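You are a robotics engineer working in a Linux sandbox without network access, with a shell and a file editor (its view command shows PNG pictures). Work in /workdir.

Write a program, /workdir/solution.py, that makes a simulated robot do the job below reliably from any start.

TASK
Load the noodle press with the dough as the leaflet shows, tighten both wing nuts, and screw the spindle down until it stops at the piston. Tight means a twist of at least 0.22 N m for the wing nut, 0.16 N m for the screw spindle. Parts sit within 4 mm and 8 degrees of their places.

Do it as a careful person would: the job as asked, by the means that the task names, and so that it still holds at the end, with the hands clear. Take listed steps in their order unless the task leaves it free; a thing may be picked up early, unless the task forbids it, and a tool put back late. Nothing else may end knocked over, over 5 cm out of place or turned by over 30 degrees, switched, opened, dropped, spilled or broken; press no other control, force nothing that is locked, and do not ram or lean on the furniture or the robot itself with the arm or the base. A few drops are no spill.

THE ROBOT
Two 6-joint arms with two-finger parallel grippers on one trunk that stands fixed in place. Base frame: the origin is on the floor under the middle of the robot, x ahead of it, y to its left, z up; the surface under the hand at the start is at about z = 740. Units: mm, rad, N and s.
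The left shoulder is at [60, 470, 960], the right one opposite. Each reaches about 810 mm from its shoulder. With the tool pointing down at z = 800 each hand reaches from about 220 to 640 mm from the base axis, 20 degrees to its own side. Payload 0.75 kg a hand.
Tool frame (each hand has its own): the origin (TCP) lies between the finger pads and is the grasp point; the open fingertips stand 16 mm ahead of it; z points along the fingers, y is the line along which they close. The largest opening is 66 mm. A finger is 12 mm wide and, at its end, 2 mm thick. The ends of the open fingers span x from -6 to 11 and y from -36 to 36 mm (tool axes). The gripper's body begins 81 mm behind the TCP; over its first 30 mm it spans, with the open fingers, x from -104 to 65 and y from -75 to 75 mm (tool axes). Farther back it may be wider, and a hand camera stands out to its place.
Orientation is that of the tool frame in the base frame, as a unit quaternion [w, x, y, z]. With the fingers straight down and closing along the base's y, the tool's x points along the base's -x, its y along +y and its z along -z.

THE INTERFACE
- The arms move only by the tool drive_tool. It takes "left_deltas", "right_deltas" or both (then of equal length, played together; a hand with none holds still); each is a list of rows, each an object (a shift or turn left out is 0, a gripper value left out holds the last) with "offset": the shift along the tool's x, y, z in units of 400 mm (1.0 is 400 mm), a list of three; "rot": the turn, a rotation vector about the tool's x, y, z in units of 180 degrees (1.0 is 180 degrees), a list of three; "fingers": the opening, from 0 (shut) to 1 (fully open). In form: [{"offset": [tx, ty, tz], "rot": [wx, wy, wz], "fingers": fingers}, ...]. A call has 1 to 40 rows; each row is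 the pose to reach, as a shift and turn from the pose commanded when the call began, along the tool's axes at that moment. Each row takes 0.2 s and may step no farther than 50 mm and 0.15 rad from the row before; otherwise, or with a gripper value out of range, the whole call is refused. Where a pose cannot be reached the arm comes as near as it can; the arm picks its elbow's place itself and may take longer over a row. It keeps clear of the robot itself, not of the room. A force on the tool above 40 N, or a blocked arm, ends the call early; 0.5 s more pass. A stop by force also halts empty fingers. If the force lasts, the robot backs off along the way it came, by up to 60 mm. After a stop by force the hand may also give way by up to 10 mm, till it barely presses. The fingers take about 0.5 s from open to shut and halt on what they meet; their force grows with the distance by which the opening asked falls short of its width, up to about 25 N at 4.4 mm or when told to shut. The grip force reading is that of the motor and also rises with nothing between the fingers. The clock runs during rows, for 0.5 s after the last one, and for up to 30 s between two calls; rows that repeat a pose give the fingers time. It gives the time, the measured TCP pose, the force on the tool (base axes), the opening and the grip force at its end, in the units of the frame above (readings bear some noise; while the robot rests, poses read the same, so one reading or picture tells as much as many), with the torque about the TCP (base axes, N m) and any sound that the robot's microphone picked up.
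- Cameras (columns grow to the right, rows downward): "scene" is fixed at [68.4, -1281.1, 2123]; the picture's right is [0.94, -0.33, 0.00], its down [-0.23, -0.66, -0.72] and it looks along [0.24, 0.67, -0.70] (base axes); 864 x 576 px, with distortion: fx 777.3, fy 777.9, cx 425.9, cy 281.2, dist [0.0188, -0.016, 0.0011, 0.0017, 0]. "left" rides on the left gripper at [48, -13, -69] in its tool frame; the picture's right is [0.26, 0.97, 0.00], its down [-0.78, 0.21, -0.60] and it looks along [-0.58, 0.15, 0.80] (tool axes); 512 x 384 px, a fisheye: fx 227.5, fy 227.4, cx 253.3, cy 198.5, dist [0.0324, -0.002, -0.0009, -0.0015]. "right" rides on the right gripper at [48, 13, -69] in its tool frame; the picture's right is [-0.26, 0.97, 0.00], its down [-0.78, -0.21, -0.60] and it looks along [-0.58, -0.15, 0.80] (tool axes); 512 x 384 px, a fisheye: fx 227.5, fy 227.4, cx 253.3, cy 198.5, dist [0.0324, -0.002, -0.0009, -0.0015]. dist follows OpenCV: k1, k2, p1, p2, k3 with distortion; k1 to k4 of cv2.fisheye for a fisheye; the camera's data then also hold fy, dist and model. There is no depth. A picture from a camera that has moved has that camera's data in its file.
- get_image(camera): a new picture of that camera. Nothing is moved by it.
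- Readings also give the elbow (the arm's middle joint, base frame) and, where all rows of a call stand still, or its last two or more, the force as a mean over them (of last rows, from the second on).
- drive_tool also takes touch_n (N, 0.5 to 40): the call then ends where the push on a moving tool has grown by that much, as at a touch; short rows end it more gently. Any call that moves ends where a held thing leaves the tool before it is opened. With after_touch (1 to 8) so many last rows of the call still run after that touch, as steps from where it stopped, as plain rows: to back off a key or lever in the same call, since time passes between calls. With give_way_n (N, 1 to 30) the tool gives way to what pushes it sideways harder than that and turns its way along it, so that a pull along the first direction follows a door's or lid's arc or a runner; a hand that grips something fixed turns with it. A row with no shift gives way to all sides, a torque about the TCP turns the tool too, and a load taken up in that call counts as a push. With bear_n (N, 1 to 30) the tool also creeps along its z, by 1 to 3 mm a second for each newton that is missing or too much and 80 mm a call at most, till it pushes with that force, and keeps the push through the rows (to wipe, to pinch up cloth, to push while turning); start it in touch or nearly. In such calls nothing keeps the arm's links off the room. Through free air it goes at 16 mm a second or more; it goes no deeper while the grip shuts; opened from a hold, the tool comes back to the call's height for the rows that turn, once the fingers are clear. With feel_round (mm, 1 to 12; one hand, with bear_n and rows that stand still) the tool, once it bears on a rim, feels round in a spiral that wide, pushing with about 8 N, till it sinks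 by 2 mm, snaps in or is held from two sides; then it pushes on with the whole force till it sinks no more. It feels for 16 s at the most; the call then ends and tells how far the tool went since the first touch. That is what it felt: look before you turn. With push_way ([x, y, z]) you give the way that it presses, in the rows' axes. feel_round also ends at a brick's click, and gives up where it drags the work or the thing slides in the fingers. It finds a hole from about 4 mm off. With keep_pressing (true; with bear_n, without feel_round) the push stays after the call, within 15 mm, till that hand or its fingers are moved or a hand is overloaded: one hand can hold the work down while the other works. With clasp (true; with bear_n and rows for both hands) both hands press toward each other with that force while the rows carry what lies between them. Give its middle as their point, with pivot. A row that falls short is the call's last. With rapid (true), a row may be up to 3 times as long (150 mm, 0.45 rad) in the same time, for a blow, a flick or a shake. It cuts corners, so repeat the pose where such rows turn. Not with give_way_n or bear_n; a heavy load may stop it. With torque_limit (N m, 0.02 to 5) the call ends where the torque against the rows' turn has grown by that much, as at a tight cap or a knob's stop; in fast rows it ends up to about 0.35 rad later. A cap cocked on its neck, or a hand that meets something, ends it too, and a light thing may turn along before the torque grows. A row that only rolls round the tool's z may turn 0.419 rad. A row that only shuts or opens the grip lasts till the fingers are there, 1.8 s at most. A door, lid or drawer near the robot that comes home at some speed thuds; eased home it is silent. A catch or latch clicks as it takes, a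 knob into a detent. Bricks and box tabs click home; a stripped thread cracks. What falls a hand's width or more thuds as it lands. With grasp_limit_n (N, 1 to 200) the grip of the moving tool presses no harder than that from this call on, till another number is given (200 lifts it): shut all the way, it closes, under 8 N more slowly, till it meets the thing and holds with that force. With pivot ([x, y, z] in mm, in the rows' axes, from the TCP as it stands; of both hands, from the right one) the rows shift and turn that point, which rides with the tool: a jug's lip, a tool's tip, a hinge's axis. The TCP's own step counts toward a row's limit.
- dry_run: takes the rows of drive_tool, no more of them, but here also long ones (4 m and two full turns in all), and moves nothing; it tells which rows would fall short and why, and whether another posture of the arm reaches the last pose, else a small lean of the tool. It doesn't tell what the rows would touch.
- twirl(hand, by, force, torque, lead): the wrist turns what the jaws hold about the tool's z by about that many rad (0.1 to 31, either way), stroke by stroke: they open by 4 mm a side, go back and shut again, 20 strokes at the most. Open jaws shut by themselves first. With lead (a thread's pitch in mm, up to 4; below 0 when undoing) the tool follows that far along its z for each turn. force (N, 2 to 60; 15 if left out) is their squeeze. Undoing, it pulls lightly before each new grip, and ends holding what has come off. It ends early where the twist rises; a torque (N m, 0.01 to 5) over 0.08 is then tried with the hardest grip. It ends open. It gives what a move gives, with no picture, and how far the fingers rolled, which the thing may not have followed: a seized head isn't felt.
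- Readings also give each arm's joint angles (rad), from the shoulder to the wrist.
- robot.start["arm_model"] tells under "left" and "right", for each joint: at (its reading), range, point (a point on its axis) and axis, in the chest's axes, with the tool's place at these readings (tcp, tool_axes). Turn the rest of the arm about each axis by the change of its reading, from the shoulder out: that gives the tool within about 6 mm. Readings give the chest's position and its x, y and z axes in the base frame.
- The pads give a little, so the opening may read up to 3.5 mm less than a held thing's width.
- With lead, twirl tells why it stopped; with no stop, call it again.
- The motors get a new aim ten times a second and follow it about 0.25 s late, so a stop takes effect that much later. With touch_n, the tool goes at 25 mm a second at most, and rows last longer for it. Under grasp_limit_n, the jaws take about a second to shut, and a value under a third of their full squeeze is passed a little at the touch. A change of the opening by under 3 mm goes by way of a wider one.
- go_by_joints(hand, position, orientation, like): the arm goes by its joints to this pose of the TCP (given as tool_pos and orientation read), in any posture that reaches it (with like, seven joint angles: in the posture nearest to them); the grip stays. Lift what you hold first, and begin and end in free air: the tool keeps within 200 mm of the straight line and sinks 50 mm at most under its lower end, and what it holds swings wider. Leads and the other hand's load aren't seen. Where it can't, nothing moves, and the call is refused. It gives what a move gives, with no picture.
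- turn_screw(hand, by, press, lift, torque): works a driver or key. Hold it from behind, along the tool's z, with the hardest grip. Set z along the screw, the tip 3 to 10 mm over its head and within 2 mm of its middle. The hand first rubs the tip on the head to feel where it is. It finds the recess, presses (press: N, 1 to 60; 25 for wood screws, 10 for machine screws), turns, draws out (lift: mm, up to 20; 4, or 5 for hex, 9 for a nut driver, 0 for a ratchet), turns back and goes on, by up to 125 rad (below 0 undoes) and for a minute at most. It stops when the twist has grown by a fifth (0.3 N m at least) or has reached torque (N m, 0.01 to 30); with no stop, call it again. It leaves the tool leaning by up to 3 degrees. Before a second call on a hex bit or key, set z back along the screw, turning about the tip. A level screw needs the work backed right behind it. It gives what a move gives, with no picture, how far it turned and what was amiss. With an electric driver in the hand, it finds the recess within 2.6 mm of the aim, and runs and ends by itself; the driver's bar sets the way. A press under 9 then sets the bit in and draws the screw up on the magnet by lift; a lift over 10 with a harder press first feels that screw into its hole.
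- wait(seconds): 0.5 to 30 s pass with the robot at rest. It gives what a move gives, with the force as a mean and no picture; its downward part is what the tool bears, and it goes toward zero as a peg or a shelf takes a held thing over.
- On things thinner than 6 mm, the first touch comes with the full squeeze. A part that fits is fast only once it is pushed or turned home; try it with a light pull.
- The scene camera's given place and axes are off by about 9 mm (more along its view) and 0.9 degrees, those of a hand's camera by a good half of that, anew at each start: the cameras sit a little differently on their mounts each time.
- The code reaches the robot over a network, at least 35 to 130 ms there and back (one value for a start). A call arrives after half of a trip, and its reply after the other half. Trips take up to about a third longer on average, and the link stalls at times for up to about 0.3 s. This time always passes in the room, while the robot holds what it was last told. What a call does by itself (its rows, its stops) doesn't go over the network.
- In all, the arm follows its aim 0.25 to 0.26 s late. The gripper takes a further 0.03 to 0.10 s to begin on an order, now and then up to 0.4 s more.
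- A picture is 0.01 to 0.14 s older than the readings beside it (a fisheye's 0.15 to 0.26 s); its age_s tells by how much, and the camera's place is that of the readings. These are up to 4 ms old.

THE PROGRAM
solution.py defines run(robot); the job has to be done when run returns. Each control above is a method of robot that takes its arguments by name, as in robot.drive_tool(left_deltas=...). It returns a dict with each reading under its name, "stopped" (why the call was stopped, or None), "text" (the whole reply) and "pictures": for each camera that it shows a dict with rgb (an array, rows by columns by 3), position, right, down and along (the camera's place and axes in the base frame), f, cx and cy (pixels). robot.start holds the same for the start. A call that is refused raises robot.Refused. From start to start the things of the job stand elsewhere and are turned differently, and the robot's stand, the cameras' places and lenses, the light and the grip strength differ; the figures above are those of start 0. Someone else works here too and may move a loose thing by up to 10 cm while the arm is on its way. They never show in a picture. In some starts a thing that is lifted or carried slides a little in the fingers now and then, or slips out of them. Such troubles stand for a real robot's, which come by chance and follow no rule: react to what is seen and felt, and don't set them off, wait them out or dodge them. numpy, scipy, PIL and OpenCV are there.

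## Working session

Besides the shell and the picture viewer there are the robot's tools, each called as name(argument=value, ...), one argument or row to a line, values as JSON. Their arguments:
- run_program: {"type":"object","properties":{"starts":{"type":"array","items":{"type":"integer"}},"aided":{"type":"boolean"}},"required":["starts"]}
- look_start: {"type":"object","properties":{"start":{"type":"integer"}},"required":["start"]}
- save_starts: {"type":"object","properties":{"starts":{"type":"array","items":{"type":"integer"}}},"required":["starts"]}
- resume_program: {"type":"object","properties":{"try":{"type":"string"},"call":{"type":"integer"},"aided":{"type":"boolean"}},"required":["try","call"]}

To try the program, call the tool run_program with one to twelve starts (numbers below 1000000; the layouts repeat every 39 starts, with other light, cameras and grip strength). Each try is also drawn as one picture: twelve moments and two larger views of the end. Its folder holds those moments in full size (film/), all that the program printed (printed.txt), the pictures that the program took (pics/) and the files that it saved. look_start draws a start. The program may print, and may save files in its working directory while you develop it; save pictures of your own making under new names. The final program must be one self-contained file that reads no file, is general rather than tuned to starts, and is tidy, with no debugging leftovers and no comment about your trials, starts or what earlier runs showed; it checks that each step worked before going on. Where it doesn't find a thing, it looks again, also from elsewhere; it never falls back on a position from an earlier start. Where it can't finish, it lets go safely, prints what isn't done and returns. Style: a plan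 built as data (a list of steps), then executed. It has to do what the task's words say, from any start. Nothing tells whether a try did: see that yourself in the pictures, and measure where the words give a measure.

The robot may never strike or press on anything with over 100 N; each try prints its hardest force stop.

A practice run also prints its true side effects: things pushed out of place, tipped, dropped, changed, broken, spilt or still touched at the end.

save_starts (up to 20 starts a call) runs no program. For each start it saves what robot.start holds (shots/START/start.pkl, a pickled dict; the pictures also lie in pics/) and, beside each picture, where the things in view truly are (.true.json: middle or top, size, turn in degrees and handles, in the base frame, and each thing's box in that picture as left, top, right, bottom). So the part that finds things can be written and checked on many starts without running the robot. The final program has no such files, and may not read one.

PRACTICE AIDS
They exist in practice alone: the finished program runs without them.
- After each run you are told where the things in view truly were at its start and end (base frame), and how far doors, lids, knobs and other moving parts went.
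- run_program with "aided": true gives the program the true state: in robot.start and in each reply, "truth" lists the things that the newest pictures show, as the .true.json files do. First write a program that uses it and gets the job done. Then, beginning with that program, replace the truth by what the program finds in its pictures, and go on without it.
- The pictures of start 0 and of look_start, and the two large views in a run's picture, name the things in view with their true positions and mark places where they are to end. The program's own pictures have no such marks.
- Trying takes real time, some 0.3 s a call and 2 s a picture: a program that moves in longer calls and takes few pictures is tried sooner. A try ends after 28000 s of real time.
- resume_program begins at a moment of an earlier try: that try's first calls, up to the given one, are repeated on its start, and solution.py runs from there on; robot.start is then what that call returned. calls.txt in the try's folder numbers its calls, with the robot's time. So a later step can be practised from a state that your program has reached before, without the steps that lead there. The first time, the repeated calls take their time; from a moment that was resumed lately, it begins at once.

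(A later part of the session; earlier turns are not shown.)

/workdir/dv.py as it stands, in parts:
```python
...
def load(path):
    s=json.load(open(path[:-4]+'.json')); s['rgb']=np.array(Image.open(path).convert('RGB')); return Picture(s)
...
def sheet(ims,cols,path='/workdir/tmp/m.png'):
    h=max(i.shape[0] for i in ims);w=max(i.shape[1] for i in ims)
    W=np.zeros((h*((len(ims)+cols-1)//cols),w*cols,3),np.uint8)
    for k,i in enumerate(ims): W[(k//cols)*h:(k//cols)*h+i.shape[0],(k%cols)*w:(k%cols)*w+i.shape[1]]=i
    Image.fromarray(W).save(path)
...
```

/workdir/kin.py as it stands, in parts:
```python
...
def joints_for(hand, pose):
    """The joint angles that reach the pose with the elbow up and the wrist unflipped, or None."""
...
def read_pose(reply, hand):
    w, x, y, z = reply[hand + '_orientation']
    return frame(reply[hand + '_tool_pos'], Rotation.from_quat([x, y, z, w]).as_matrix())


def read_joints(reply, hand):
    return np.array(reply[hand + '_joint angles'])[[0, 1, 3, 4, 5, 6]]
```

```bash
cd /workdir && ls -la . tmp runs && cat mk.sh && cat geo.py
```

```text
.:
total 108
drwxr-xr-x  7 agent agent  4096 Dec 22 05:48 .
drwxr-xr-x 22 root  root   4096 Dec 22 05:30 ..
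-rw-r--r--  1 agent agent  2808 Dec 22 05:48 dev.py
-rw-r--r--  1 agent agent  3629 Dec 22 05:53 dv.py
-rw-r--r--  1 agent agent   727 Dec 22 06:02 exp.py
-rw-r--r--  1 agent agent 17583 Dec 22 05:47 geo.py
-rw-r--r--  1 agent agent  2900 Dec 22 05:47 kin.py
-rw-r--r--  1 agent agent  2159 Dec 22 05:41 lib0.py
-rwxr-xr-x  1 agent agent   104 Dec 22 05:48 mk.sh
-rw-r--r--  1 agent agent  1845 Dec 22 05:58 models.py
-rw-r--r--  1 agent agent   709 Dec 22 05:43 mont.py
drwxr-xr-x  2 agent agent  4096 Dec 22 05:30 pics
drwxr-xr-x 11 agent agent  4096 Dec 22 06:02 runs
drwxr-xr-x 41 agent agent  4096 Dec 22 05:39 shots
-rw-r--r--  1 agent agent 24000 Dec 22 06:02 solution.py
drwxr-xr-x  3 agent agent  4096 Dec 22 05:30 start0
drwxr-xr-x  2 agent agent  4096 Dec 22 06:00 tmp

runs:
total 44
drwxr-xr-x 11 agent agent 4096 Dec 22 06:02 .
drwxr-xr-x  7 agent agent 4096 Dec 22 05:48 ..
drwxr-xr-x  3 agent agent 4096 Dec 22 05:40 003_start35
drwxr-xr-x  4 agent agent 4096 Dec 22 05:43 004_start0
drwxr-xr-x  4 agent agent 4096 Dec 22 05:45 005_start8
drwxr-xr-x  4 agent agent 4096 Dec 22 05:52 006_start0
drwxr-xr-x  4 agent agent 4096 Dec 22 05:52 006_start16
drwxr-xr-x  4 agent agent 4096 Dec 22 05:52 006_start35
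drwxr-xr-x  4 agent agent 4096 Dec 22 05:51 006_start8
drwxr-xr-x  4 agent agent 4096 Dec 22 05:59 007_start35
drwxr-xr-x  4 agent agent 4096 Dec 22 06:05 008_start0

tmp:
total 1856
drwxr-xr-x 2 agent agent   4096 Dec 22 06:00 .
drwxr-xr-x 7 agent agent   4096 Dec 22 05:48 ..
-rw-r--r-- 1 agent agent    748 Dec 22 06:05 a.py
-rw-r--r-- 1 agent agent   1245 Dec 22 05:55 b.py
-rw-r--r-- 1 agent agent   1862 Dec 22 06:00 feas.py
-rw-r--r-- 1 agent agent    472 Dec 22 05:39 lay.py
-rw-r--r-- 1 agent agent 778549 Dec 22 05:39 leaf.png
-rw-r--r-- 1 agent agent 705373 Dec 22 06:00 m.png
-rw-r--r-- 1 agent agent 384172 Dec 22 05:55 views.pkl
#!/bin/bash
cd /workdir; cat "$@" | grep -v -E '^from (geo|kin|models|dv|see|act) import' > solution.py
import math
import numpy as np
import cv2
from scipy.spatial.transform import Rotation
from scipy.spatial import ConvexHull
from scipy.ndimage import map_coordinates

X, Y, Z = np.eye(3)
TABLE = 740.0


# ---------------------------------------------------------------- poses

def unit(v):
    v = np.asarray(v, float)
    return v / (np.linalg.norm(v, axis=-1, keepdims=True) + 1e-12)


def turn(vector):
    return Rotation.from_rotvec(vector).as_matrix()


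def turn_of(matrix):
    return Rotation.from_matrix(matrix[:3, :3]).as_rotvec()


def frame(place=(0, 0, 0), axes=None):
    pose = np.eye(4)
    pose[:3, 3] = place
    if axes is not None:
        pose[:3, :3] = axes
    return pose


def upright(x, y, z, yaw=0.0):
    return frame((x, y, z), turn(Z * yaw))


def inverse(pose):
    return frame(-pose[:3, :3].T @ pose[:3, 3], pose[:3, :3].T)


def carry(pose, points):
    return np.asarray(points, float) @ pose[:3, :3].T + pose[:3, 3]


def nudge(pose, step):
    """The pose shifted by step[:3] and turned about its origin by step[3:], in the outer axes."""
    return frame(pose[:3, 3] + step[:3], turn(step[3:]) @ pose[:3, :3])


def gap(pose, other):
    """The step that nudges other to pose."""
    return np.r_[pose[:3, 3] - other[:3, 3], turn_of(pose[:3, :3] @ other[:3, :3].T)]


def yaw_of(pose):
    return math.atan2(pose[1, 0], pose[0, 0])


def wrap(angle, period=2 * math.pi):
    return (angle + period / 2) % period - period / 2


def across(axis):
    u = unit(np.cross(axis, X if abs(axis[0]) < 0.9 else Y))
    return u, np.cross(axis, u)


# ---------------------------------------------------------------- solids

class Tube:
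    """A round rod from a to b, with a bore if one is given."""

    def __init__(self, stuff, a, b, radius, bore=0.0, rims=(0, 1), count=None):
        self.stuff, self.a, self.b = stuff, np.array(a, float), np.array(b, float)
        self.radius, self.bore, self.rims = radius, bore, rims
        self.length = np.linalg.norm(self.b - self.a)
        self.axis = (self.b - self.a) / self.length
        self.round, self.long = count or (int(np.clip(2.5 * radius, 16, 60)), int(np.clip(self.length / 3.5, 2, 20)))

    def hit(self, eye, rays):
        start = eye - self.a
        height, climb = start @ self.axis, rays @ self.axis
        climb = np.where(np.abs(climb) < 1e-9, 1e-9, climb)
        ends = -height / climb, (self.length - height) / climb
        flat = start - height * self.axis
        a, b = np.maximum(1 - climb ** 2, 1e-12), rays @ flat

        def span(radius):
            square = b * b - a * (flat @ flat - radius * radius)
            root = np.sqrt(np.maximum(square, 0))
            return np.where(square > 0, (-b - root) / a, np.inf), np.where(square > 0, (-b + root) / a, -np.inf)

        near, far = span(self.radius)
        near, far = np.maximum(near, np.minimum(*ends)), np.minimum(far, np.maximum(*ends))
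        if self.bore:
            enter, leave = span(self.bore)
            near = np.where((near > enter) & (near < leave), leave, near)
        return np.where((near < far) & (near > 0), near, np.inf)

    def outline(self, eye):
        u, v = across(self.axis)
        angles = np.arange(self.round)[:, None] * 2 * math.pi / self.round
        out, along = np.cos(angles) * u + np.sin(angles) * v, np.cos(angles) * v - np.sin(angles) * u
        points, ways = [], []
        for rim in self.rims:
            for radius in (self.radius, self.bore):
                if radius:
                    points.append((self.a, self.b)[rim] + radius * out)
                    ways.append(along)
        flat = eye - self.a
        flat = flat - (flat @ self.axis) * self.axis
        cosine = min(self.radius / (np.linalg.norm(flat) + 1e-9), 1.0)
        steps = (np.arange(self.long)[:, None] + 0.5) / self.long * self.length * self.axis
        for sign in (-1, 1):
            side = cosine * unit(flat) + sign * math.sqrt(1 - cosine ** 2) * np.cross(self.axis, unit(flat))
            points.append(self.a + steps + self.radius * side)
            ways.append(np.tile(self.axis, (self.long, 1)))
        return np.vstack(points), np.vstack(ways)


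class Ball:
    def __init__(self, stuff, centre, radius, count=24):
        self.stuff, self.centre, self.radius, self.count = stuff, np.array(centre, float), radius, count

    def hit(self, eye, rays):
        start = eye - self.centre
        b = rays @ start
        square = b * b - start @ start + self.radius ** 2
        near = -b - np.sqrt(np.maximum(square, 0))
        return np.where((square > 0) & (near > 0), near, np.inf)

    def outline(self, eye):
        distance = np.linalg.norm(eye - self.centre)
        axis, sine = (eye - self.centre) / distance, min(self.radius / distance, 1.0)
        u = unit(np.cross(axis, [0.3, 0.9, 0.01]))
        v = np.cross(axis, u)
        angles = np.arange(self.count)[:, None] * 2 * math.pi / max(self.count, 1)
        out = np.cos(angles) * u + np.sin(angles) * v
        return self.centre + self.radius * (sine * axis + math.sqrt(1 - sine ** 2) * out), np.cross(axis, out)


class Hull:
    """The convex hull of some corners; lines are the (corner, corner, samples) that show as edges."""

    def __init__(self, stuff, corners, lines=()):
        self.stuff, self.corners = stuff, np.array(corners, float)
        self.faces = np.unique(np.round(ConvexHull(self.corners).equations, 6), axis=0)
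        points, ways = [np.zeros((0, 3))], [np.zeros((0, 3))]
        for i, j, count in lines:
            a, b = self.corners[i], self.corners[j]
            points.append(a + (np.arange(count)[:, None] + 0.5) / count * (b - a))
            ways.append(np.tile(unit(b - a), (count, 1)))
        self.points, self.ways = np.vstack(points), np.vstack(ways)

    def hit(self, eye, rays):
        height, climb = self.faces[:, :3] @ eye + self.faces[:, 3], rays @ self.faces[:, :3].T
        reach = -height / np.where(np.abs(climb) < 1e-9, 1e-9, climb)
        near = np.where(climb < 0, reach, -np.inf).max(axis=1)
        far = np.where(climb >= 0, reach, np.inf).min(axis=1)
        return np.where((near < far) & (near > 0), near, np.inf)

    def outline(self, eye):
        return self.points, self.ways


def box(stuff, low, high, counts=(0, 0, 0)):
    corners = [[(low, high)[k >> axis & 1][axis] for axis in range(3)] for k in range(8)]
    lines = [(k, k | 1 << axis, counts[axis]) for axis in range(3) for k in range(8) if counts[axis] and not k >> axis & 1]
    return Hull(stuff, corners, lines)


def cast(scene, eye, rays):
    """Depth and stuff of what each ray meets first; scene is a list of (solids, pose)."""
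    depth, stuff = np.full(len(rays), np.inf), np.zeros(len(rays), int)
    for solids, pose in scene:
        own_eye, own_rays = carry(inverse(pose), eye), rays @ pose[:3, :3]
        for solid in solids:
            reach = solid.hit(own_eye, own_rays)
            stuff = np.where(reach < depth, solid.stuff, stuff)
            depth = np.minimum(depth, reach)
    return depth, stuff


NOTHING, IRON, POST, STEEL, BRASS, DOUGH, WOOD, FINGER = range(8)


# ---------------------------------------------------------------- pictures

class Picture:
    """A camera's picture with its lens; all geometry here is in the camera's own frame."""

    def __init__(self, shot):
        self.rgb = np.asarray(shot['rgb'])
        self.focus, self.middle = np.array([shot['f'], shot.get('fy', shot['f'])]), np.array([shot['cx'], shot['cy']])
        self.lens, self.fisheye = np.array(shot.get('dist', np.zeros(5)), float), shot.get('model') == 'fisheye'
        axes = Rotation.from_matrix(np.column_stack([shot['right'], shot['down'], shot['along']])).as_matrix()
        self.told = frame(shot['position'], axes)
        self.colour = cv2.GaussianBlur(self.rgb.astype(np.float32), (0, 0), 0.6)
        self.height, self.width = self.rgb.shape[:2]

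    def pixels(self, points):
        points = np.atleast_2d(points)
        k = self.lens
        if self.fisheye:
            side = np.hypot(points[:, 0], points[:, 1]) + 1e-9
            angle = np.arctan2(side, points[:, 2])
            s = np.minimum(angle, 1.6) ** 2
            flat = points[:, :2] * (angle * (1 + s * (k[0] + s * (k[1] + s * (k[2] + s * k[3])))) / side)[:, None]
        else:
            x, y = (points[:, :2] / np.maximum(points[:, 2:], 1e-6)).T
            s = np.minimum(x * x + y * y, 2.0)
            grow = 1 + s * (k[0] + s * (k[1] + s * k[4]))
            flat = np.column_stack([x * grow + 2 * k[2] * x * y + k[3] * (s + 2 * x * x),
                                    y * grow + 2 * k[3] * x * y + k[2] * (s + 2 * y * y)])
        return flat * self.focus + self.middle

    def rays(self, pixels):
        pixels = np.atleast_2d(pixels).astype(float)
        flat = (pixels - self.middle) / self.focus
        if not self.fisheye:
            for _ in range(4):
                flat = flat + (pixels - self.pixels(np.column_stack([flat, np.ones(len(flat))]))) / self.focus
            return unit(np.column_stack([flat, np.ones(len(flat))]))
        bent = np.linalg.norm(flat, axis=1) + 1e-9
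        angle, k = bent, self.lens
        for _ in range(4):
            s = angle ** 2
            angle = bent / (1 + s * (k[0] + s * (k[1] + s * (k[2] + s * k[3]))))
        return np.column_stack([flat * (np.sin(angle) / bent)[:, None], np.cos(angle)])

    def inside(self, pixels, margin=3):
        good = np.all((pixels > margin) & (pixels < [self.width - 1 - margin, self.height - 1 - margin]), axis=-1)
        if self.fisheye:
            good &= np.linalg.norm(pixels - self.middle, axis=-1) < 250 - margin
        return good

    def sample(self, pixels):
        flat = pixels.reshape(-1, 2).T[::-1]
        planes = [map_coordinates(self.colour[:, :, c], flat, order=1, mode='nearest') for c in range(3)]
        return np.stack(planes, axis=-1).reshape(pixels.shape[:-1] + (3,))


def outline_of(solids, eye):
    parts = [solid.outline(eye) for solid in solids]
    return np.vstack([p[0] for p in parts]), np.vstack([p[1] for p in parts])


class Edges:
    """The visible edge points of a model at a pose, with what lies on either side of each."""

    def __init__(self, picture, solids, pose, others=()):
        points, ways = outline_of(solids, inverse(pose)[:3, 3])
        seen = carry(pose, points)
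        pixels = picture.pixels(seen)
        along = picture.pixels(seen + 0.05 * ways @ pose[:3, :3].T) - pixels
        index = np.flatnonzero(picture.inside(pixels) & (seen[:, 2] > 0))
        points, seen, pixels, along = points[index], seen[index], pixels[index], unit(along[index])
        normals = np.column_stack([-along[:, 1], along[:, 0]])
        scene, distance = [(solids, pose)] + list(others), np.linalg.norm(seen, axis=1)
        probes = np.vstack([pixels + s * normals for s in (-1.5, -0.15, 0.15, 1.5)])
        depth, stuff = (a.reshape(4, -1) for a in cast(scene, np.zeros(3), picture.rays(probes)))
        near = np.minimum(depth, distance + 400)
        visible = np.maximum(near[1], near[2]) > distance - 0.6
        kink = np.abs(near[0] + near[3] - 2 * distance) > 0.7 * 1.5 * distance / picture.focus[0]
        keep = visible & (kink | (stuff[0] != stuff[3]))
        self.index, self.points, self.pixels, self.normals = index[keep], points[keep], pixels[keep], normals[keep]
        self.behind, self.ahead = stuff[0, keep], stuff[3, keep]
        self.step = (np.abs(near[1] - near[2]) > 2)[keep]


GREY = np.array([0.3, 0.5, 0.2])
YELLOW = np.array([0.6, 0.4, -1.0])
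RED = np.array([1.2, -0.8, -0.4])


def contrast_rule(behind, ahead):
    """The colour change expected across an edge from one stuff to another; zero where it may be any."""
    if behind == ahead:
        return np.zeros(3)
    for stuff, colour in ((FINGER, -GREY), (BRASS, YELLOW), (WOOD, RED), (DOUGH, GREY), (IRON, -GREY)):
        if stuff in (behind, ahead):
            if stuff == IRON and POST in (behind, ahead):
                break
            return colour if stuff == ahead else -colour
    return np.zeros(3)


RULES = np.array([[contrast_rule(a, b) for b in range(8)] for a in range(8)])


def edge_scores(picture, edges, offsets):
    """How much each place along each edge point's normal looks like that edge, from 0 toward 1."""
    along = edges.normals[:, None, ::-1] * [1, -1]
    line = edges.pixels[:, None] + offsets[None, :, None] * edges.normals[:, None]
    wide = np.concatenate([line[:, :1] - np.array([1.0, 0.5])[:, None] * edges.normals[:, None], line,
                           line[:, -1:] + np.array([0.5, 1.0])[:, None] * edges.normals[:, None]], axis=1)
    colours = sum(picture.sample(wide + k * along) for k in (-1, 0, 1)) / 3
    change = colours[:, 4:] - colours[:, :-4]
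    rule = RULES[edges.behind, edges.ahead]
    score = np.where(rule.any(axis=1)[:, None], np.einsum('nsc,nc->ns', change, rule),
                     np.linalg.norm(change, axis=2) / math.sqrt(3))
    level = (colours[:, 2:-2] @ GREY).mean(axis=1, keepdims=True)
    return np.maximum(score, 0) / (0.1 * level + 6) * picture.inside(line, 1)


def match(picture, edges, reach):
    """For each edge point the shift along its normal to the edge in the picture, and how sure that is."""
    offsets = np.arange(-math.ceil(reach) - 0.5, math.ceil(reach) + 0.6, 0.5)
    score = edge_scores(picture, edges, offsets)
    before, here, after = score[:, :-2], score[:, 1:-1], score[:, 2:]
    merit = np.where((here >= before) & (here > after), here / (1 + here), 0) * np.exp(-(offsets[1:-1] / reach) ** 2)
    rows, best = np.arange(len(score)), merit.argmax(axis=1)
    a, b, c = before[rows, best], here[rows, best], after[rows, best]
    shift = offsets[1:-1][best] + 0.25 * (a - c) / np.minimum(a - 2 * b + c, -1e-9) * (merit[rows, best] > 0)
    return shift, np.where(merit[rows, best] > 0, b * b / (0.25 + b * b), 0)


def fit(picture, solids, pose, spread, others=(), reaches=(6, 4, 3, 2, 2), anchor=None):
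    """Refine a model's pose in the camera's frame to the picture's edges.

    spread is a 6 x k matrix whose columns are the steps (as for nudge) that the pose may be off from the anchor,
    one standard deviation each. Gives the pose, the share of edge points that agree, and their information matrix.
    """
    anchor = pose if anchor is None else anchor
    state = np.linalg.lstsq(spread, gap(pose, anchor), rcond=None)[0]
    share, information = 0.0, np.zeros((6, 6))
    for reach in reaches:
        pose = nudge(anchor, spread @ state)
        edges = Edges(picture, solids, pose, others)
        if len(edges.points) < 8:
            return pose, 0.0, np.zeros((6, 6))
        shift, sure = match(picture, edges, reach)
        slope = slopes(picture, edges, pose)
        lever, step = slope @ spread, np.zeros(len(state))
        for width in (reach, reach / 2, max(reach / 3, 0.7), max(reach / 4, 0.6)):
            weight = sure / (1 + ((shift - lever @ step) / width) ** 2) ** 2 / 1.5 ** 2
            step = np.linalg.solve(lever.T * weight @ lever + np.eye(len(state)), lever.T * weight @ shift - state)
        state = state + step
        share = float(np.mean(sure * (np.abs(shift - lever @ step) < 1.0)))
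        information = slope.T * weight @ slope
    return nudge(anchor, spread @ state), share, information


def slopes(picture, edges, pose):
    """How far each edge point moves along its normal, in pixels, for a nudge of the pose."""
    seen = carry(pose, edges.points)
    shift = np.column_stack([np.sum((picture.pixels(seen + 0.01 * axis) - edges.pixels) * edges.normals, axis=1)
                             for axis in (X, Y, Z)]) / 0.01
    return np.hstack([shift, np.cross(seen - pose[:3, 3], shift)])


def search(picture, solids, pose, steps, others=()):
    """Of the pose nudged by each of the steps, the one whose edges agree best with the picture, and how well."""
    edges = Edges(picture, solids, pose, others)
    if len(edges.points) < 8:
        return pose, 0.0
    pick = np.linspace(0, len(edges.points) - 1, min(len(edges.points), 220)).astype(int)
    arms = edges.points[pick] @ pose[:3, :3].T
    turned = np.einsum('kij,nj->kni', Rotation.from_rotvec(steps[:, 3:]).as_matrix(), arms)
    pixels = picture.pixels((turned + (pose[:3, 3] + steps[:, :3])[:, None]).reshape(-1, 3)).reshape(len(steps), -1, 2)
    good = picture.inside(pixels)
    cols, rows = (np.clip(np.rint(pixels[..., k]).astype(int), 0, n - 1) for k, n in enumerate((picture.width, picture.height)))
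    soft = cv2.GaussianBlur(picture.colour, (0, 0), 1.2)
    level = 0.1 * soft @ GREY + 6
    slope_x, slope_y = (cv2.Sobel(soft, cv2.CV_32F, *way) / (2.5 * level[..., None]) for way in ((1, 0), (0, 1)))
    normals, rule = edges.normals[pick].astype(np.float32), RULES[edges.behind, edges.ahead][pick]
    change = slope_x[rows, cols] * normals[:, :1] + slope_y[rows, cols] * normals[:, 1:]
    score = np.where(rule.any(axis=1), np.einsum('knc,nc->kn', change, rule), 0.6 * np.linalg.norm(change, axis=2) / math.sqrt(3))
    merit = np.mean(good * score / (1 + np.abs(score)), axis=1)
    return nudge(pose, steps[merit.argmax()]), float(merit.max())


def lattice(*ranges):
    """All sums of one step from each range; a range is (six-vector, how far either way, how many values)."""
    steps = np.zeros((1, 6))
    for way, far, count in ranges:
        steps = (steps[:, None] + np.linspace(-far, far, count)[:, None] * way).reshape(-1, 6)
    return steps


def shift_of(way):
    return np.r_[way, 0, 0, 0]


def spin_of(axis):
    return np.r_[0, 0, 0, axis]
```

```bash
cd /workdir && cat kin.py dev.py dv.py models.py exp.py tmp/a.py
```

```text
from geo import *


# ---------------------------------------------------------------- arms

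SIDE = {'left': 1, 'right': -1}
UPPER, FORE, WRIST, CROOK = math.hypot(300, 60), 300.0, 200.0, math.atan2(60, 300)
DOWNWARD = np.diag([-1.0, 1.0, -1.0])


def shoulder(hand):
    return np.array([60.0, 470.0 * SIDE[hand], 960.0])


def about_y(angle):
    c, s = math.cos(angle), math.sin(angle)
    return np.array([[c, 0, s], [0, 1, 0], [-s, 0, c]])


def about_z(angle):
    c, s = math.cos(angle), math.sin(angle)
    return np.array([[c, -s, 0], [s, c, 0], [0, 0, 1]])


def chain(hand, q):
    """The tool's pose at six joint angles, and a point on each joint's axis with that axis."""
    side, base = SIDE[hand], shoulder(hand)
    swing = about_z(-side * q[0])
    elbow = base + UPPER * (swing @ about_y(q[1] + CROOK))[:, 2]
    fore = swing @ about_y(q[1] + q[2])
    wrist = elbow + FORE * fore[:, 2]
    rolled = fore @ about_z(-side * q[3])
    tool = rolled @ about_y(q[4]) @ about_z(-side * q[5])
    points = np.array([base, base, elbow, wrist, wrist, wrist])
    axes = np.array([-side * Z, swing[:, 1], swing[:, 1], -side * fore[:, 2], rolled[:, 1], -side * tool[:, 2]])
    return frame(wrist + WRIST * tool[:, 2], tool), points, axes


def joints_for(hand, pose):
    """The joint angles that reach the pose with the elbow up and the wrist unflipped, or None."""
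    side = SIDE[hand]
    reach = pose[:3, 3] - WRIST * pose[:3, 2] - shoulder(hand)
    span = np.linalg.norm(reach)
    if not 150 < span < UPPER + FORE - 0.5:
        return None
    heading = math.atan2(reach[1], reach[0])
    upper = math.acos(reach[2] / span) - math.acos((UPPER ** 2 + span ** 2 - FORE ** 2) / (2 * UPPER * span))
    fore = upper + math.acos((span ** 2 - UPPER ** 2 - FORE ** 2) / (2 * UPPER * FORE))
    rest = (about_z(heading) @ about_y(fore)).T @ pose[:3, :3]
    return np.array([-side * heading, upper - CROOK, fore - upper + CROOK, -side * math.atan2(rest[1, 2], rest[0, 2]),
                     math.acos(np.clip(rest[2, 2], -1, 1)), -side * math.atan2(rest[2, 1], -rest[2, 0])])


def stretch(hand, pose):
    return np.linalg.norm(pose[:3, 3] - WRIST * pose[:3, 2] - shoulder(hand))


def bearing(hand, place):
    way = np.asarray(place)[:2] - shoulder(hand)[:2]
    return math.atan2(way[1], way[0])


def pointing(place, yaw, lean=0.0, toward=None):
    """Fingers down with the tool's -x along yaw, then leant so that they point toward that heading."""
    toward = yaw if toward is None else toward
    return frame(place, turn(lean * np.array([math.sin(toward), -math.cos(toward), 0])) @ about_z(yaw) @ DOWNWARD)


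def read_pose(reply, hand):
    w, x, y, z = reply[hand + '_orientation']
    return frame(reply[hand + '_tool_pos'], Rotation.from_quat([x, y, z, w]).as_matrix())


def read_joints(reply, hand):
    return np.array(reply[hand + '_joint angles'])[[0, 1, 3, 4, 5, 6]]
import time, pickle
np.set_printoptions(precision=2, suppress=True, linewidth=200)
DEG=np.array([1,1,1,57.3,57.3,57.3])
def things(r):
    t=r['truth']
    if isinstance(t,dict):
        if 'things' in t: return t['things']
        return [x for v in t.values() for x in (v['things'] if isinstance(v,dict) else v)]
    return t
class Dev:
    def __init__(s,robot):
        s.r=robot; s.last=robot.start; s.log=[]; s.loud=True
        s.cmd={h:read_pose(s.last,h) for h in SIDE}
        s.log.append(('start',{},robot.start)); s.known={}
        s.note(robot.start)
    def note(s,r):
        if 'truth' in r:
            th=things(r)
            for n in set(t['name'] for t in th):
                new=list({tuple(t['centre']):t for t in th if t['name']==n}.values())
                s.known[n]=new
    def at(s,n,k=0): return np.array(s.known[n][k]['centre'])
    def pose(s,h): return read_pose(s.last,h)
    def call(s,name,**kw):
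        r=getattr(s.r,name)(**kw)
        if 'left_tool_pos' in r: s.last=r
        s.note(r); s.log.append((name,kw,dict(r,cmd=dict(s.cmd)))); return r
    def save(s): pickle.dump(s.log,open('log.pkl','wb'))
    def show(s,h,tag=''):
        r=s.last
        if s.loud: print(f"{tag} {h[0]} t={r['time']} cmd {s.cmd[h][:3,3]} err {gap(s.pose(h),s.cmd[h])*DEG} F {r[h+'_force']} T {r[h+'_wrist_torque']} w {r[h+'_grip_width']} gf {r[h+'_finger_force']} {r['stopped'] or ''} {r.get('sound','')}")
    def rows(s,h,poses,g=None,**kw):
        T0=s.cmd[h]; rows=[]
        for k,T in enumerate(poses):
            D=inverse(T0)@T; row=dict(offset=list(D[:3,3]/400),rot=list(turn_of(D)/math.pi))
            if g is not None: row['fingers']=float(g if np.isscalar(g) else g[k])
            rows.append(row)
        s.cmd[h]=poses[-1]
        r=s.call('drive_tool',**{h+'_deltas':rows},**kw)
        s.show(h); return r
    def move(s,h,T,g=None,step=35,astep=0.14,hold=0,**kw):
        T0=s.cmd[h]; d=gap(T,T0)
        n=int(max(1,math.ceil(np.linalg.norm(d[:3])/step),math.ceil(np.linalg.norm(d[3:])/astep)))
        return s.rows(h,[nudge(T0,d*k/n) for k in list(range(1,n+1))+[n]*hold],g,**kw)
    def jmove(s,h,T,g=None,hold=0):
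        q0=joints_for(h,s.cmd[h]);q1=joints_for(h,T)
        for n in range(1,41):
            P=[chain(h,q0+(q1-q0)*k/n)[0] for k in range(n+1)]
            G=np.array([gap(a,b) for a,b in zip(P,P[1:])])
            if np.linalg.norm(G[:,:3],axis=1).max()<40 and np.linalg.norm(G[:,3:],axis=1).max()<.145: break
        return s.rows(h,P[1:]+P[-1:]*hold,g)
    def pic(s,c): return s.call('get_image',camera=c)
def park(h): return pointing((330,SIDE[h]*400,1020),0)
def MOUNT(h):
    k=SIDE[h]; return frame((47.7,-12.6*k,-70),Rotation.from_matrix(np.column_stack([[.257*k,.9665,0],[-.7765,.2065*k,-.595],[-.576,.153*k,.803]])).as_matrix())
import json,pickle
from PIL import Image
from geo import *
np.set_printoptions(precision=2, suppress=True, linewidth=200)
def load(path):
    s=json.load(open(path[:-4]+'.json')); s['rgb']=np.array(Image.open(path).convert('RGB')); return Picture(s)
def draw(pic,items,sc=3,crop=None,gamma=0.75):
    im=(255*(pic.rgb/255.)**gamma).astype(np.uint8)
    if crop is None: crop=(0,0,pic.width,pic.height)
    l,t,r,b=[int(v) for v in crop]; l=max(l,0);t=max(t,0)
    im=cv2.resize(im[t:b,l:r],None,fx=sc,fy=sc,interpolation=cv2.INTER_CUBIC).copy()
    for px,col in items:
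        for u,v in px:
            cv2.circle(im,(int(((u-l+.5)*sc-.5)*16),int(((v-t+.5)*sc-.5)*16)),20,col,-1,cv2.LINE_AA,4)
    return im
def sheet(ims,cols,path='/workdir/tmp/m.png'):
    h=max(i.shape[0] for i in ims);w=max(i.shape[1] for i in ims)
    W=np.zeros((h*((len(ims)+cols-1)//cols),w*cols,3),np.uint8)
    for k,i in enumerate(ims): W[(k//cols)*h:(k//cols)*h+i.shape[0],(k%cols)*w:(k%cols)*w+i.shape[1]]=i
    Image.fromarray(W).save(path)
def truth(s):
    th={}
    for c in ['scene','left','right']:
        for x in json.load(open(f'/workdir/shots/{s%39}/pics/000_{c}.true.json'))['things']: th[(x['name'],tuple(x['centre']))]=x
    return list(th.values())
from kin import *
exec(open('/workdir/dev.py').read())
def shots(run):
    """(hand, Picture, last readings, truth things) for each picture of a dev log"""
    out=[]; last=None
    for n,kw,r in pickle.load(open(f'/workdir/runs/{run}/log.pkl','rb')):
        if 'left_tool_pos' in r: last=r
        if n=='get_image': out.append((kw['camera'],Picture(r['pictures'][kw['camera']]),last,r.get('truth')))
    return out
def bundle(p,free,obs,groups,reaches,verbose=True,psd=5.0):
    """obs: (picture, group key, build(p)->solids, others(pose)->scene). groups: key->[anchor, spread, state]"""
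    p=dict(p); p0=dict(p); keys=list(groups); off={}; n=len(free)
    for k in keys: off[k]=n; n+=groups[k][1].shape[1]
    for reach in reaches:
        rows=[]; cache={}
        for pic,k,build,others in obs:
            a,sp,st=groups[k]; T=nudge(a,sp@st)
            if build not in cache: cache[build]=[build(p)]+[build({**p,f:p[f]+.02}) for f in free]
            B=cache[build]
            e=Edges(pic,B[0],T,others(T) if others else ())
            if len(e.points)<8: continue
            sh,sure=match(pic,e,reach); eye=inverse(T)[:3,3]
            J=np.array([np.sum((pic.pixels(carry(T,outline_of(b,eye)[0][e.index]))-e.pixels)*e.normals,1)/.02 for b in B[1:]]).T.reshape(len(sh),len(free))
            rows.append((np.r_[np.arange(len(free)),off[k]+np.arange(len(st))].astype(int),np.hstack([J,slopes(pic,e,T)@sp]),sh,sure))
        x=np.zeros(n); cur=np.r_[[(p[f]-p0[f])/psd**2 for f in free],np.concatenate([groups[k][2] for k in keys])]
        for wd in (reach,reach/2,max(reach/3,.6)):
            H=np.diag(np.r_[[1/psd**2]*len(free),np.ones(n-len(free))]); b=-cur.copy()
            for i,J,sh,sure in rows:
                w=sure/(1+((sh-J@x[i])/wd)**2)**2
                H[np.ix_(i,i)]+=J.T*w@J; b[i]+=J.T*w@sh
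            x=np.linalg.solve(H,b)
        for j,f in enumerate(free): p[f]+=x[j]
        for k in keys: groups[k][2]=groups[k][2]+x[off[k]:off[k]+len(groups[k][2])]
        res=np.concatenate([sh-J@x[i] for i,J,sh,s in rows]); su=np.concatenate([r[3] for r in rows])
    if verbose:
        sd=np.sqrt(np.diag(np.linalg.inv(H)))
        print('share',np.mean(su*(abs(res)<1)).round(3),'med',np.median(abs(res)).round(3)); print('dict('+', '.join(f'{f}={p[f]:.2f}' for f in p)+')'); print({f:round(float(s),2) for f,s in zip(free,sd) if s>.3})
    return p
from dv import *
SP=dict(a=58.05, zs=180.98, zt=208.00, rp=6.95, rs=3.51, zr=97.08, zb=77.69, ro=39.56, ri=27.77, zl=84, rl=21.53, ax=10.48, ay=67.26, az=94.59, az0=82.22, R=96.69, zf=6.81, rf=14.49, kr=59.93, kz=74.71, kz0=84.33, rg=7.10, lz=13.93)
def stand(p=SP):
    g=type('o',(),p)
    s=[Tube(IRON,(0,0,g.zl),(0,0,g.zr),g.ro,g.ri,rims=(1,),count=(60,3)),Tube(IRON,(0,0,g.zb),(0,0,g.zl),g.ro,g.rl,count=(60,2))]
    for k in (-1,1):
        s+=[Tube(POST,(0,k*g.a,g.az),(0,k*g.a,g.zs),g.rp,rims=(1,),count=(16,16)),Tube(STEEL,(0,k*g.a,g.zs),(0,k*g.a,g.zt),g.rs,rims=(1,),count=(12,8)),
            box(IRON,(-g.ax,k*36,g.az0),(g.ax,k*g.ay,g.az),(4,6,2))]
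    for k in range(3):
        o=turn(Z*k*2*math.pi/3)@X
        s+=[Ball(IRON,o*g.R+Z*g.zf,g.rf),Tube(IRON,o*36+Z*g.kz0,o*g.kr+Z*g.kz,g.rg,rims=(),count=(8,5)),Ball(IRON,o*g.kr+Z*g.kz,g.rg,0),Tube(IRON,o*g.kr+Z*g.kz,o*g.R+Z*g.lz,g.rg,rims=(),count=(8,18))]
    return s
FP=dict(x0=-0.9, x1=9.05, y0=-0.14, t0=1.36, zt=15.3, x2=-23.1, x3=21.55, t2=22.00, t3=27.4, kx=17.6, kz=-50.3, kr=10.25, kl=25.40, y2=6.0, k0=7.13)
def fingers(w,p=FP):
    g=type('o',(),p); s=[]
    for k in (-1,1):
        c=[(g.x0,g.y0,g.zt),(g.x1,g.y0,g.zt),(g.x0,g.t0,g.zt),(g.x1,g.t0,g.zt),(g.x2,g.y2,-45),(g.x3,g.y2,-45),(g.x2,g.t2,-45),(g.x3,g.t3,-45)]
        s.append(Hull(FINGER,[(x,k*(w/2+y),z) for x,y,z in c],[(0,1,8),(0,4,30),(3,7,30),(1,3,1)]))
        s.append(Tube(FINGER,(g.kx,k*(w/2+g.k0),g.kz),(g.kx,k*(w/2+g.kl),g.kz),g.kr,count=(40,10)))
        s.append(box(FINGER,(-22,k*(w/2+8),-85),(22,k*(w/2+24),-52)))
    return s

def mount_of(pic,h,w):
    T=inverse(MOUNT(h)); F=fingers(w)
    Tb,m=search(pic,F,T,lattice((shift_of(X),14,15),(shift_of(Y),12,13),(shift_of(Z),16,9)))
    T,sh,_=fit(pic,F,Tb,np.diag([5,5,5,.005,.005,.005]),anchor=T,reaches=(8,6,4,3,2,2))
    return inverse(T),sh
def run(robot):
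    d=Dev(robot); d.loud=False
    try:
        for h in SIDE: d.jmove(h,park(h))
        h='right'; T=pointing((440,-110,985),.7,.15); d.jmove(h,T); q0=joints_for(h,T)
        way=np.array([1,1,-1,1,1,1])
        for k in list(np.arange(0,48,2))+list(np.arange(48,-20,-2)):
            d.rows(h,[chain(h,q0+k*way/1000)[0]])
        for n in (2,4,8):
          for k0,k1 in ((-20,10),(10,40),(40,70),(70,40),(40,10),(10,-20)):
            d.rows(h,[chain(h,q0+(k0+(k1-k0)*j/n)*way/1000)[0] for j in range(1,n+1)])
        d.jmove(h,T)
        for j in (3,4):
          for k in list(np.arange(0,36,2))+list(np.arange(36,-10,-2)):
            d.rows(h,[chain(h,q0+k*np.eye(6)[j]/1000)[0]])
    finally: d.save()
import sys; sys.path.insert(0,'/workdir')
from dv import *
import matplotlib; matplotlib.use('Agg'); import matplotlib.pyplot as plt
L=[r for n,kw,r in pickle.load(open('runs/008_start0/log.pkl','rb')) if n=='drive_tool'][2:]
h='right'
C=np.array([joints_for(h,r['cmd'][h]) for r in L]);Q=np.array([joints_for(h,read_pose(r,h)) for r in L]);J=np.array([read_joints(r,h) for r in L]);P=np.array([r[h+'_tool_pos'] for r in L])
f,a=plt.subplots(4,2,figsize=(16,11));a=a.ravel()
for j in range(6): a[j].plot((C[:,j]-C[0,j])*1e3,'k');a[j].plot((Q[:,j]-C[0,j])*1e3,'r.-');a[j].plot((J[:,j]-C[0,j])*1e3,'b.',ms=2);a[j].grid()
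a[6].plot(P-P[0],'.-');a[6].grid();a[7].plot((P-P[77])[77:],'.-');a[7].grid()
plt.tight_layout();plt.savefig('tmp/m.png',dpi=90)
```

```bash
cd /workdir && cat > tmp/plot.py <<'E'
import numpy as np, cv2
COL=[(0,0,0),(220,0,0),(0,0,220),(0,150,0),(200,120,0),(150,0,150)]
def panel(series,w=780,h=260,title='',xs=None):
    im=np.full((h,w,3),255,np.uint8)
    lo=min(np.nanmin(s) for s in series); hi=max(np.nanmax(s) for s in series)+1e-9
    X=[np.arange(len(s)) for s in series] if xs is None else xs
    x0=min(np.min(x) for x in X); x1=max(np.max(x) for x in X)+1e-9
    fy=lambda v:int(h-15-(v-lo)/(hi-lo)*(h-30)); fx=lambda v:int(45+(v-x0)/(x1-x0)*(w-55))
    st=10**np.floor(np.log10((hi-lo)/3)); st*= (1 if (hi-lo)/st<8 else 2 if (hi-lo)/st<16 else 5)
    for v in np.arange(np.ceil(lo/st)*st,hi,st):
        cv2.line(im,(45,fy(v)),(w,fy(v)),(220,220,220),1); cv2.putText(im,f'{v:.4g}',(0,fy(v)+4),0,.38,(0,0,0),1)
    sx=10**np.floor(np.log10((x1-x0)/3)); sx*=(1 if (x1-x0)/sx<12 else 2 if (x1-x0)/sx<20 else 5)
    for v in np.arange(np.ceil(x0/sx)*sx,x1,sx):
        cv2.line(im,(fx(v),0),(fx(v),h-12),(220,220,220),1); cv2.putText(im,f'{v:.4g}',(fx(v)-8,h-2),0,.38,(0,0,0),1)
    for s,x,c in zip(series,X,COL):
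        p=np.array([(fx(a),fy(b)) for a,b in zip(x,s)])
        cv2.polylines(im,[p],False,c,1,cv2.LINE_AA)
        for a in p: cv2.circle(im,tuple(map(int,a)),1,c,-1)
    cv2.putText(im,title,(60,14),0,.5,(0,0,0),1)
    return im
E
cat > tmp/a.py <<'E'
import sys; sys.path.insert(0,'/workdir'); sys.path.insert(0,'/workdir/tmp')
from dv import *
from plot import panel
L=[r for n,kw,r in pickle.load(open('runs/008_start0/log.pkl','rb')) if n=='drive_tool'][2:]
h='right'
C=np.array([joints_for(h,r['cmd'][h]) for r in L]);Q=np.array([joints_for(h,read_pose(r,h)) for r in L]);J=np.array([read_joints(r,h) for r in L]);P=np.array([r[h+'_tool_pos'] for r in L])
ims=[panel([(C[:,j]-C[0,j])*1e3,(Q[:,j]-C[0,j])*1e3,(J[:,j]-C[0,j])*1e3],title=f'q{j+1}') for j in range(6)]
ims+=[panel(list((P-P[0]).T),title='P'),panel(list(np.array([r[h+'_force'] for r in L]).T),title='F')]
sheet(ims,2)
E
python3 tmp/a.py
```

```text
(no output)
```

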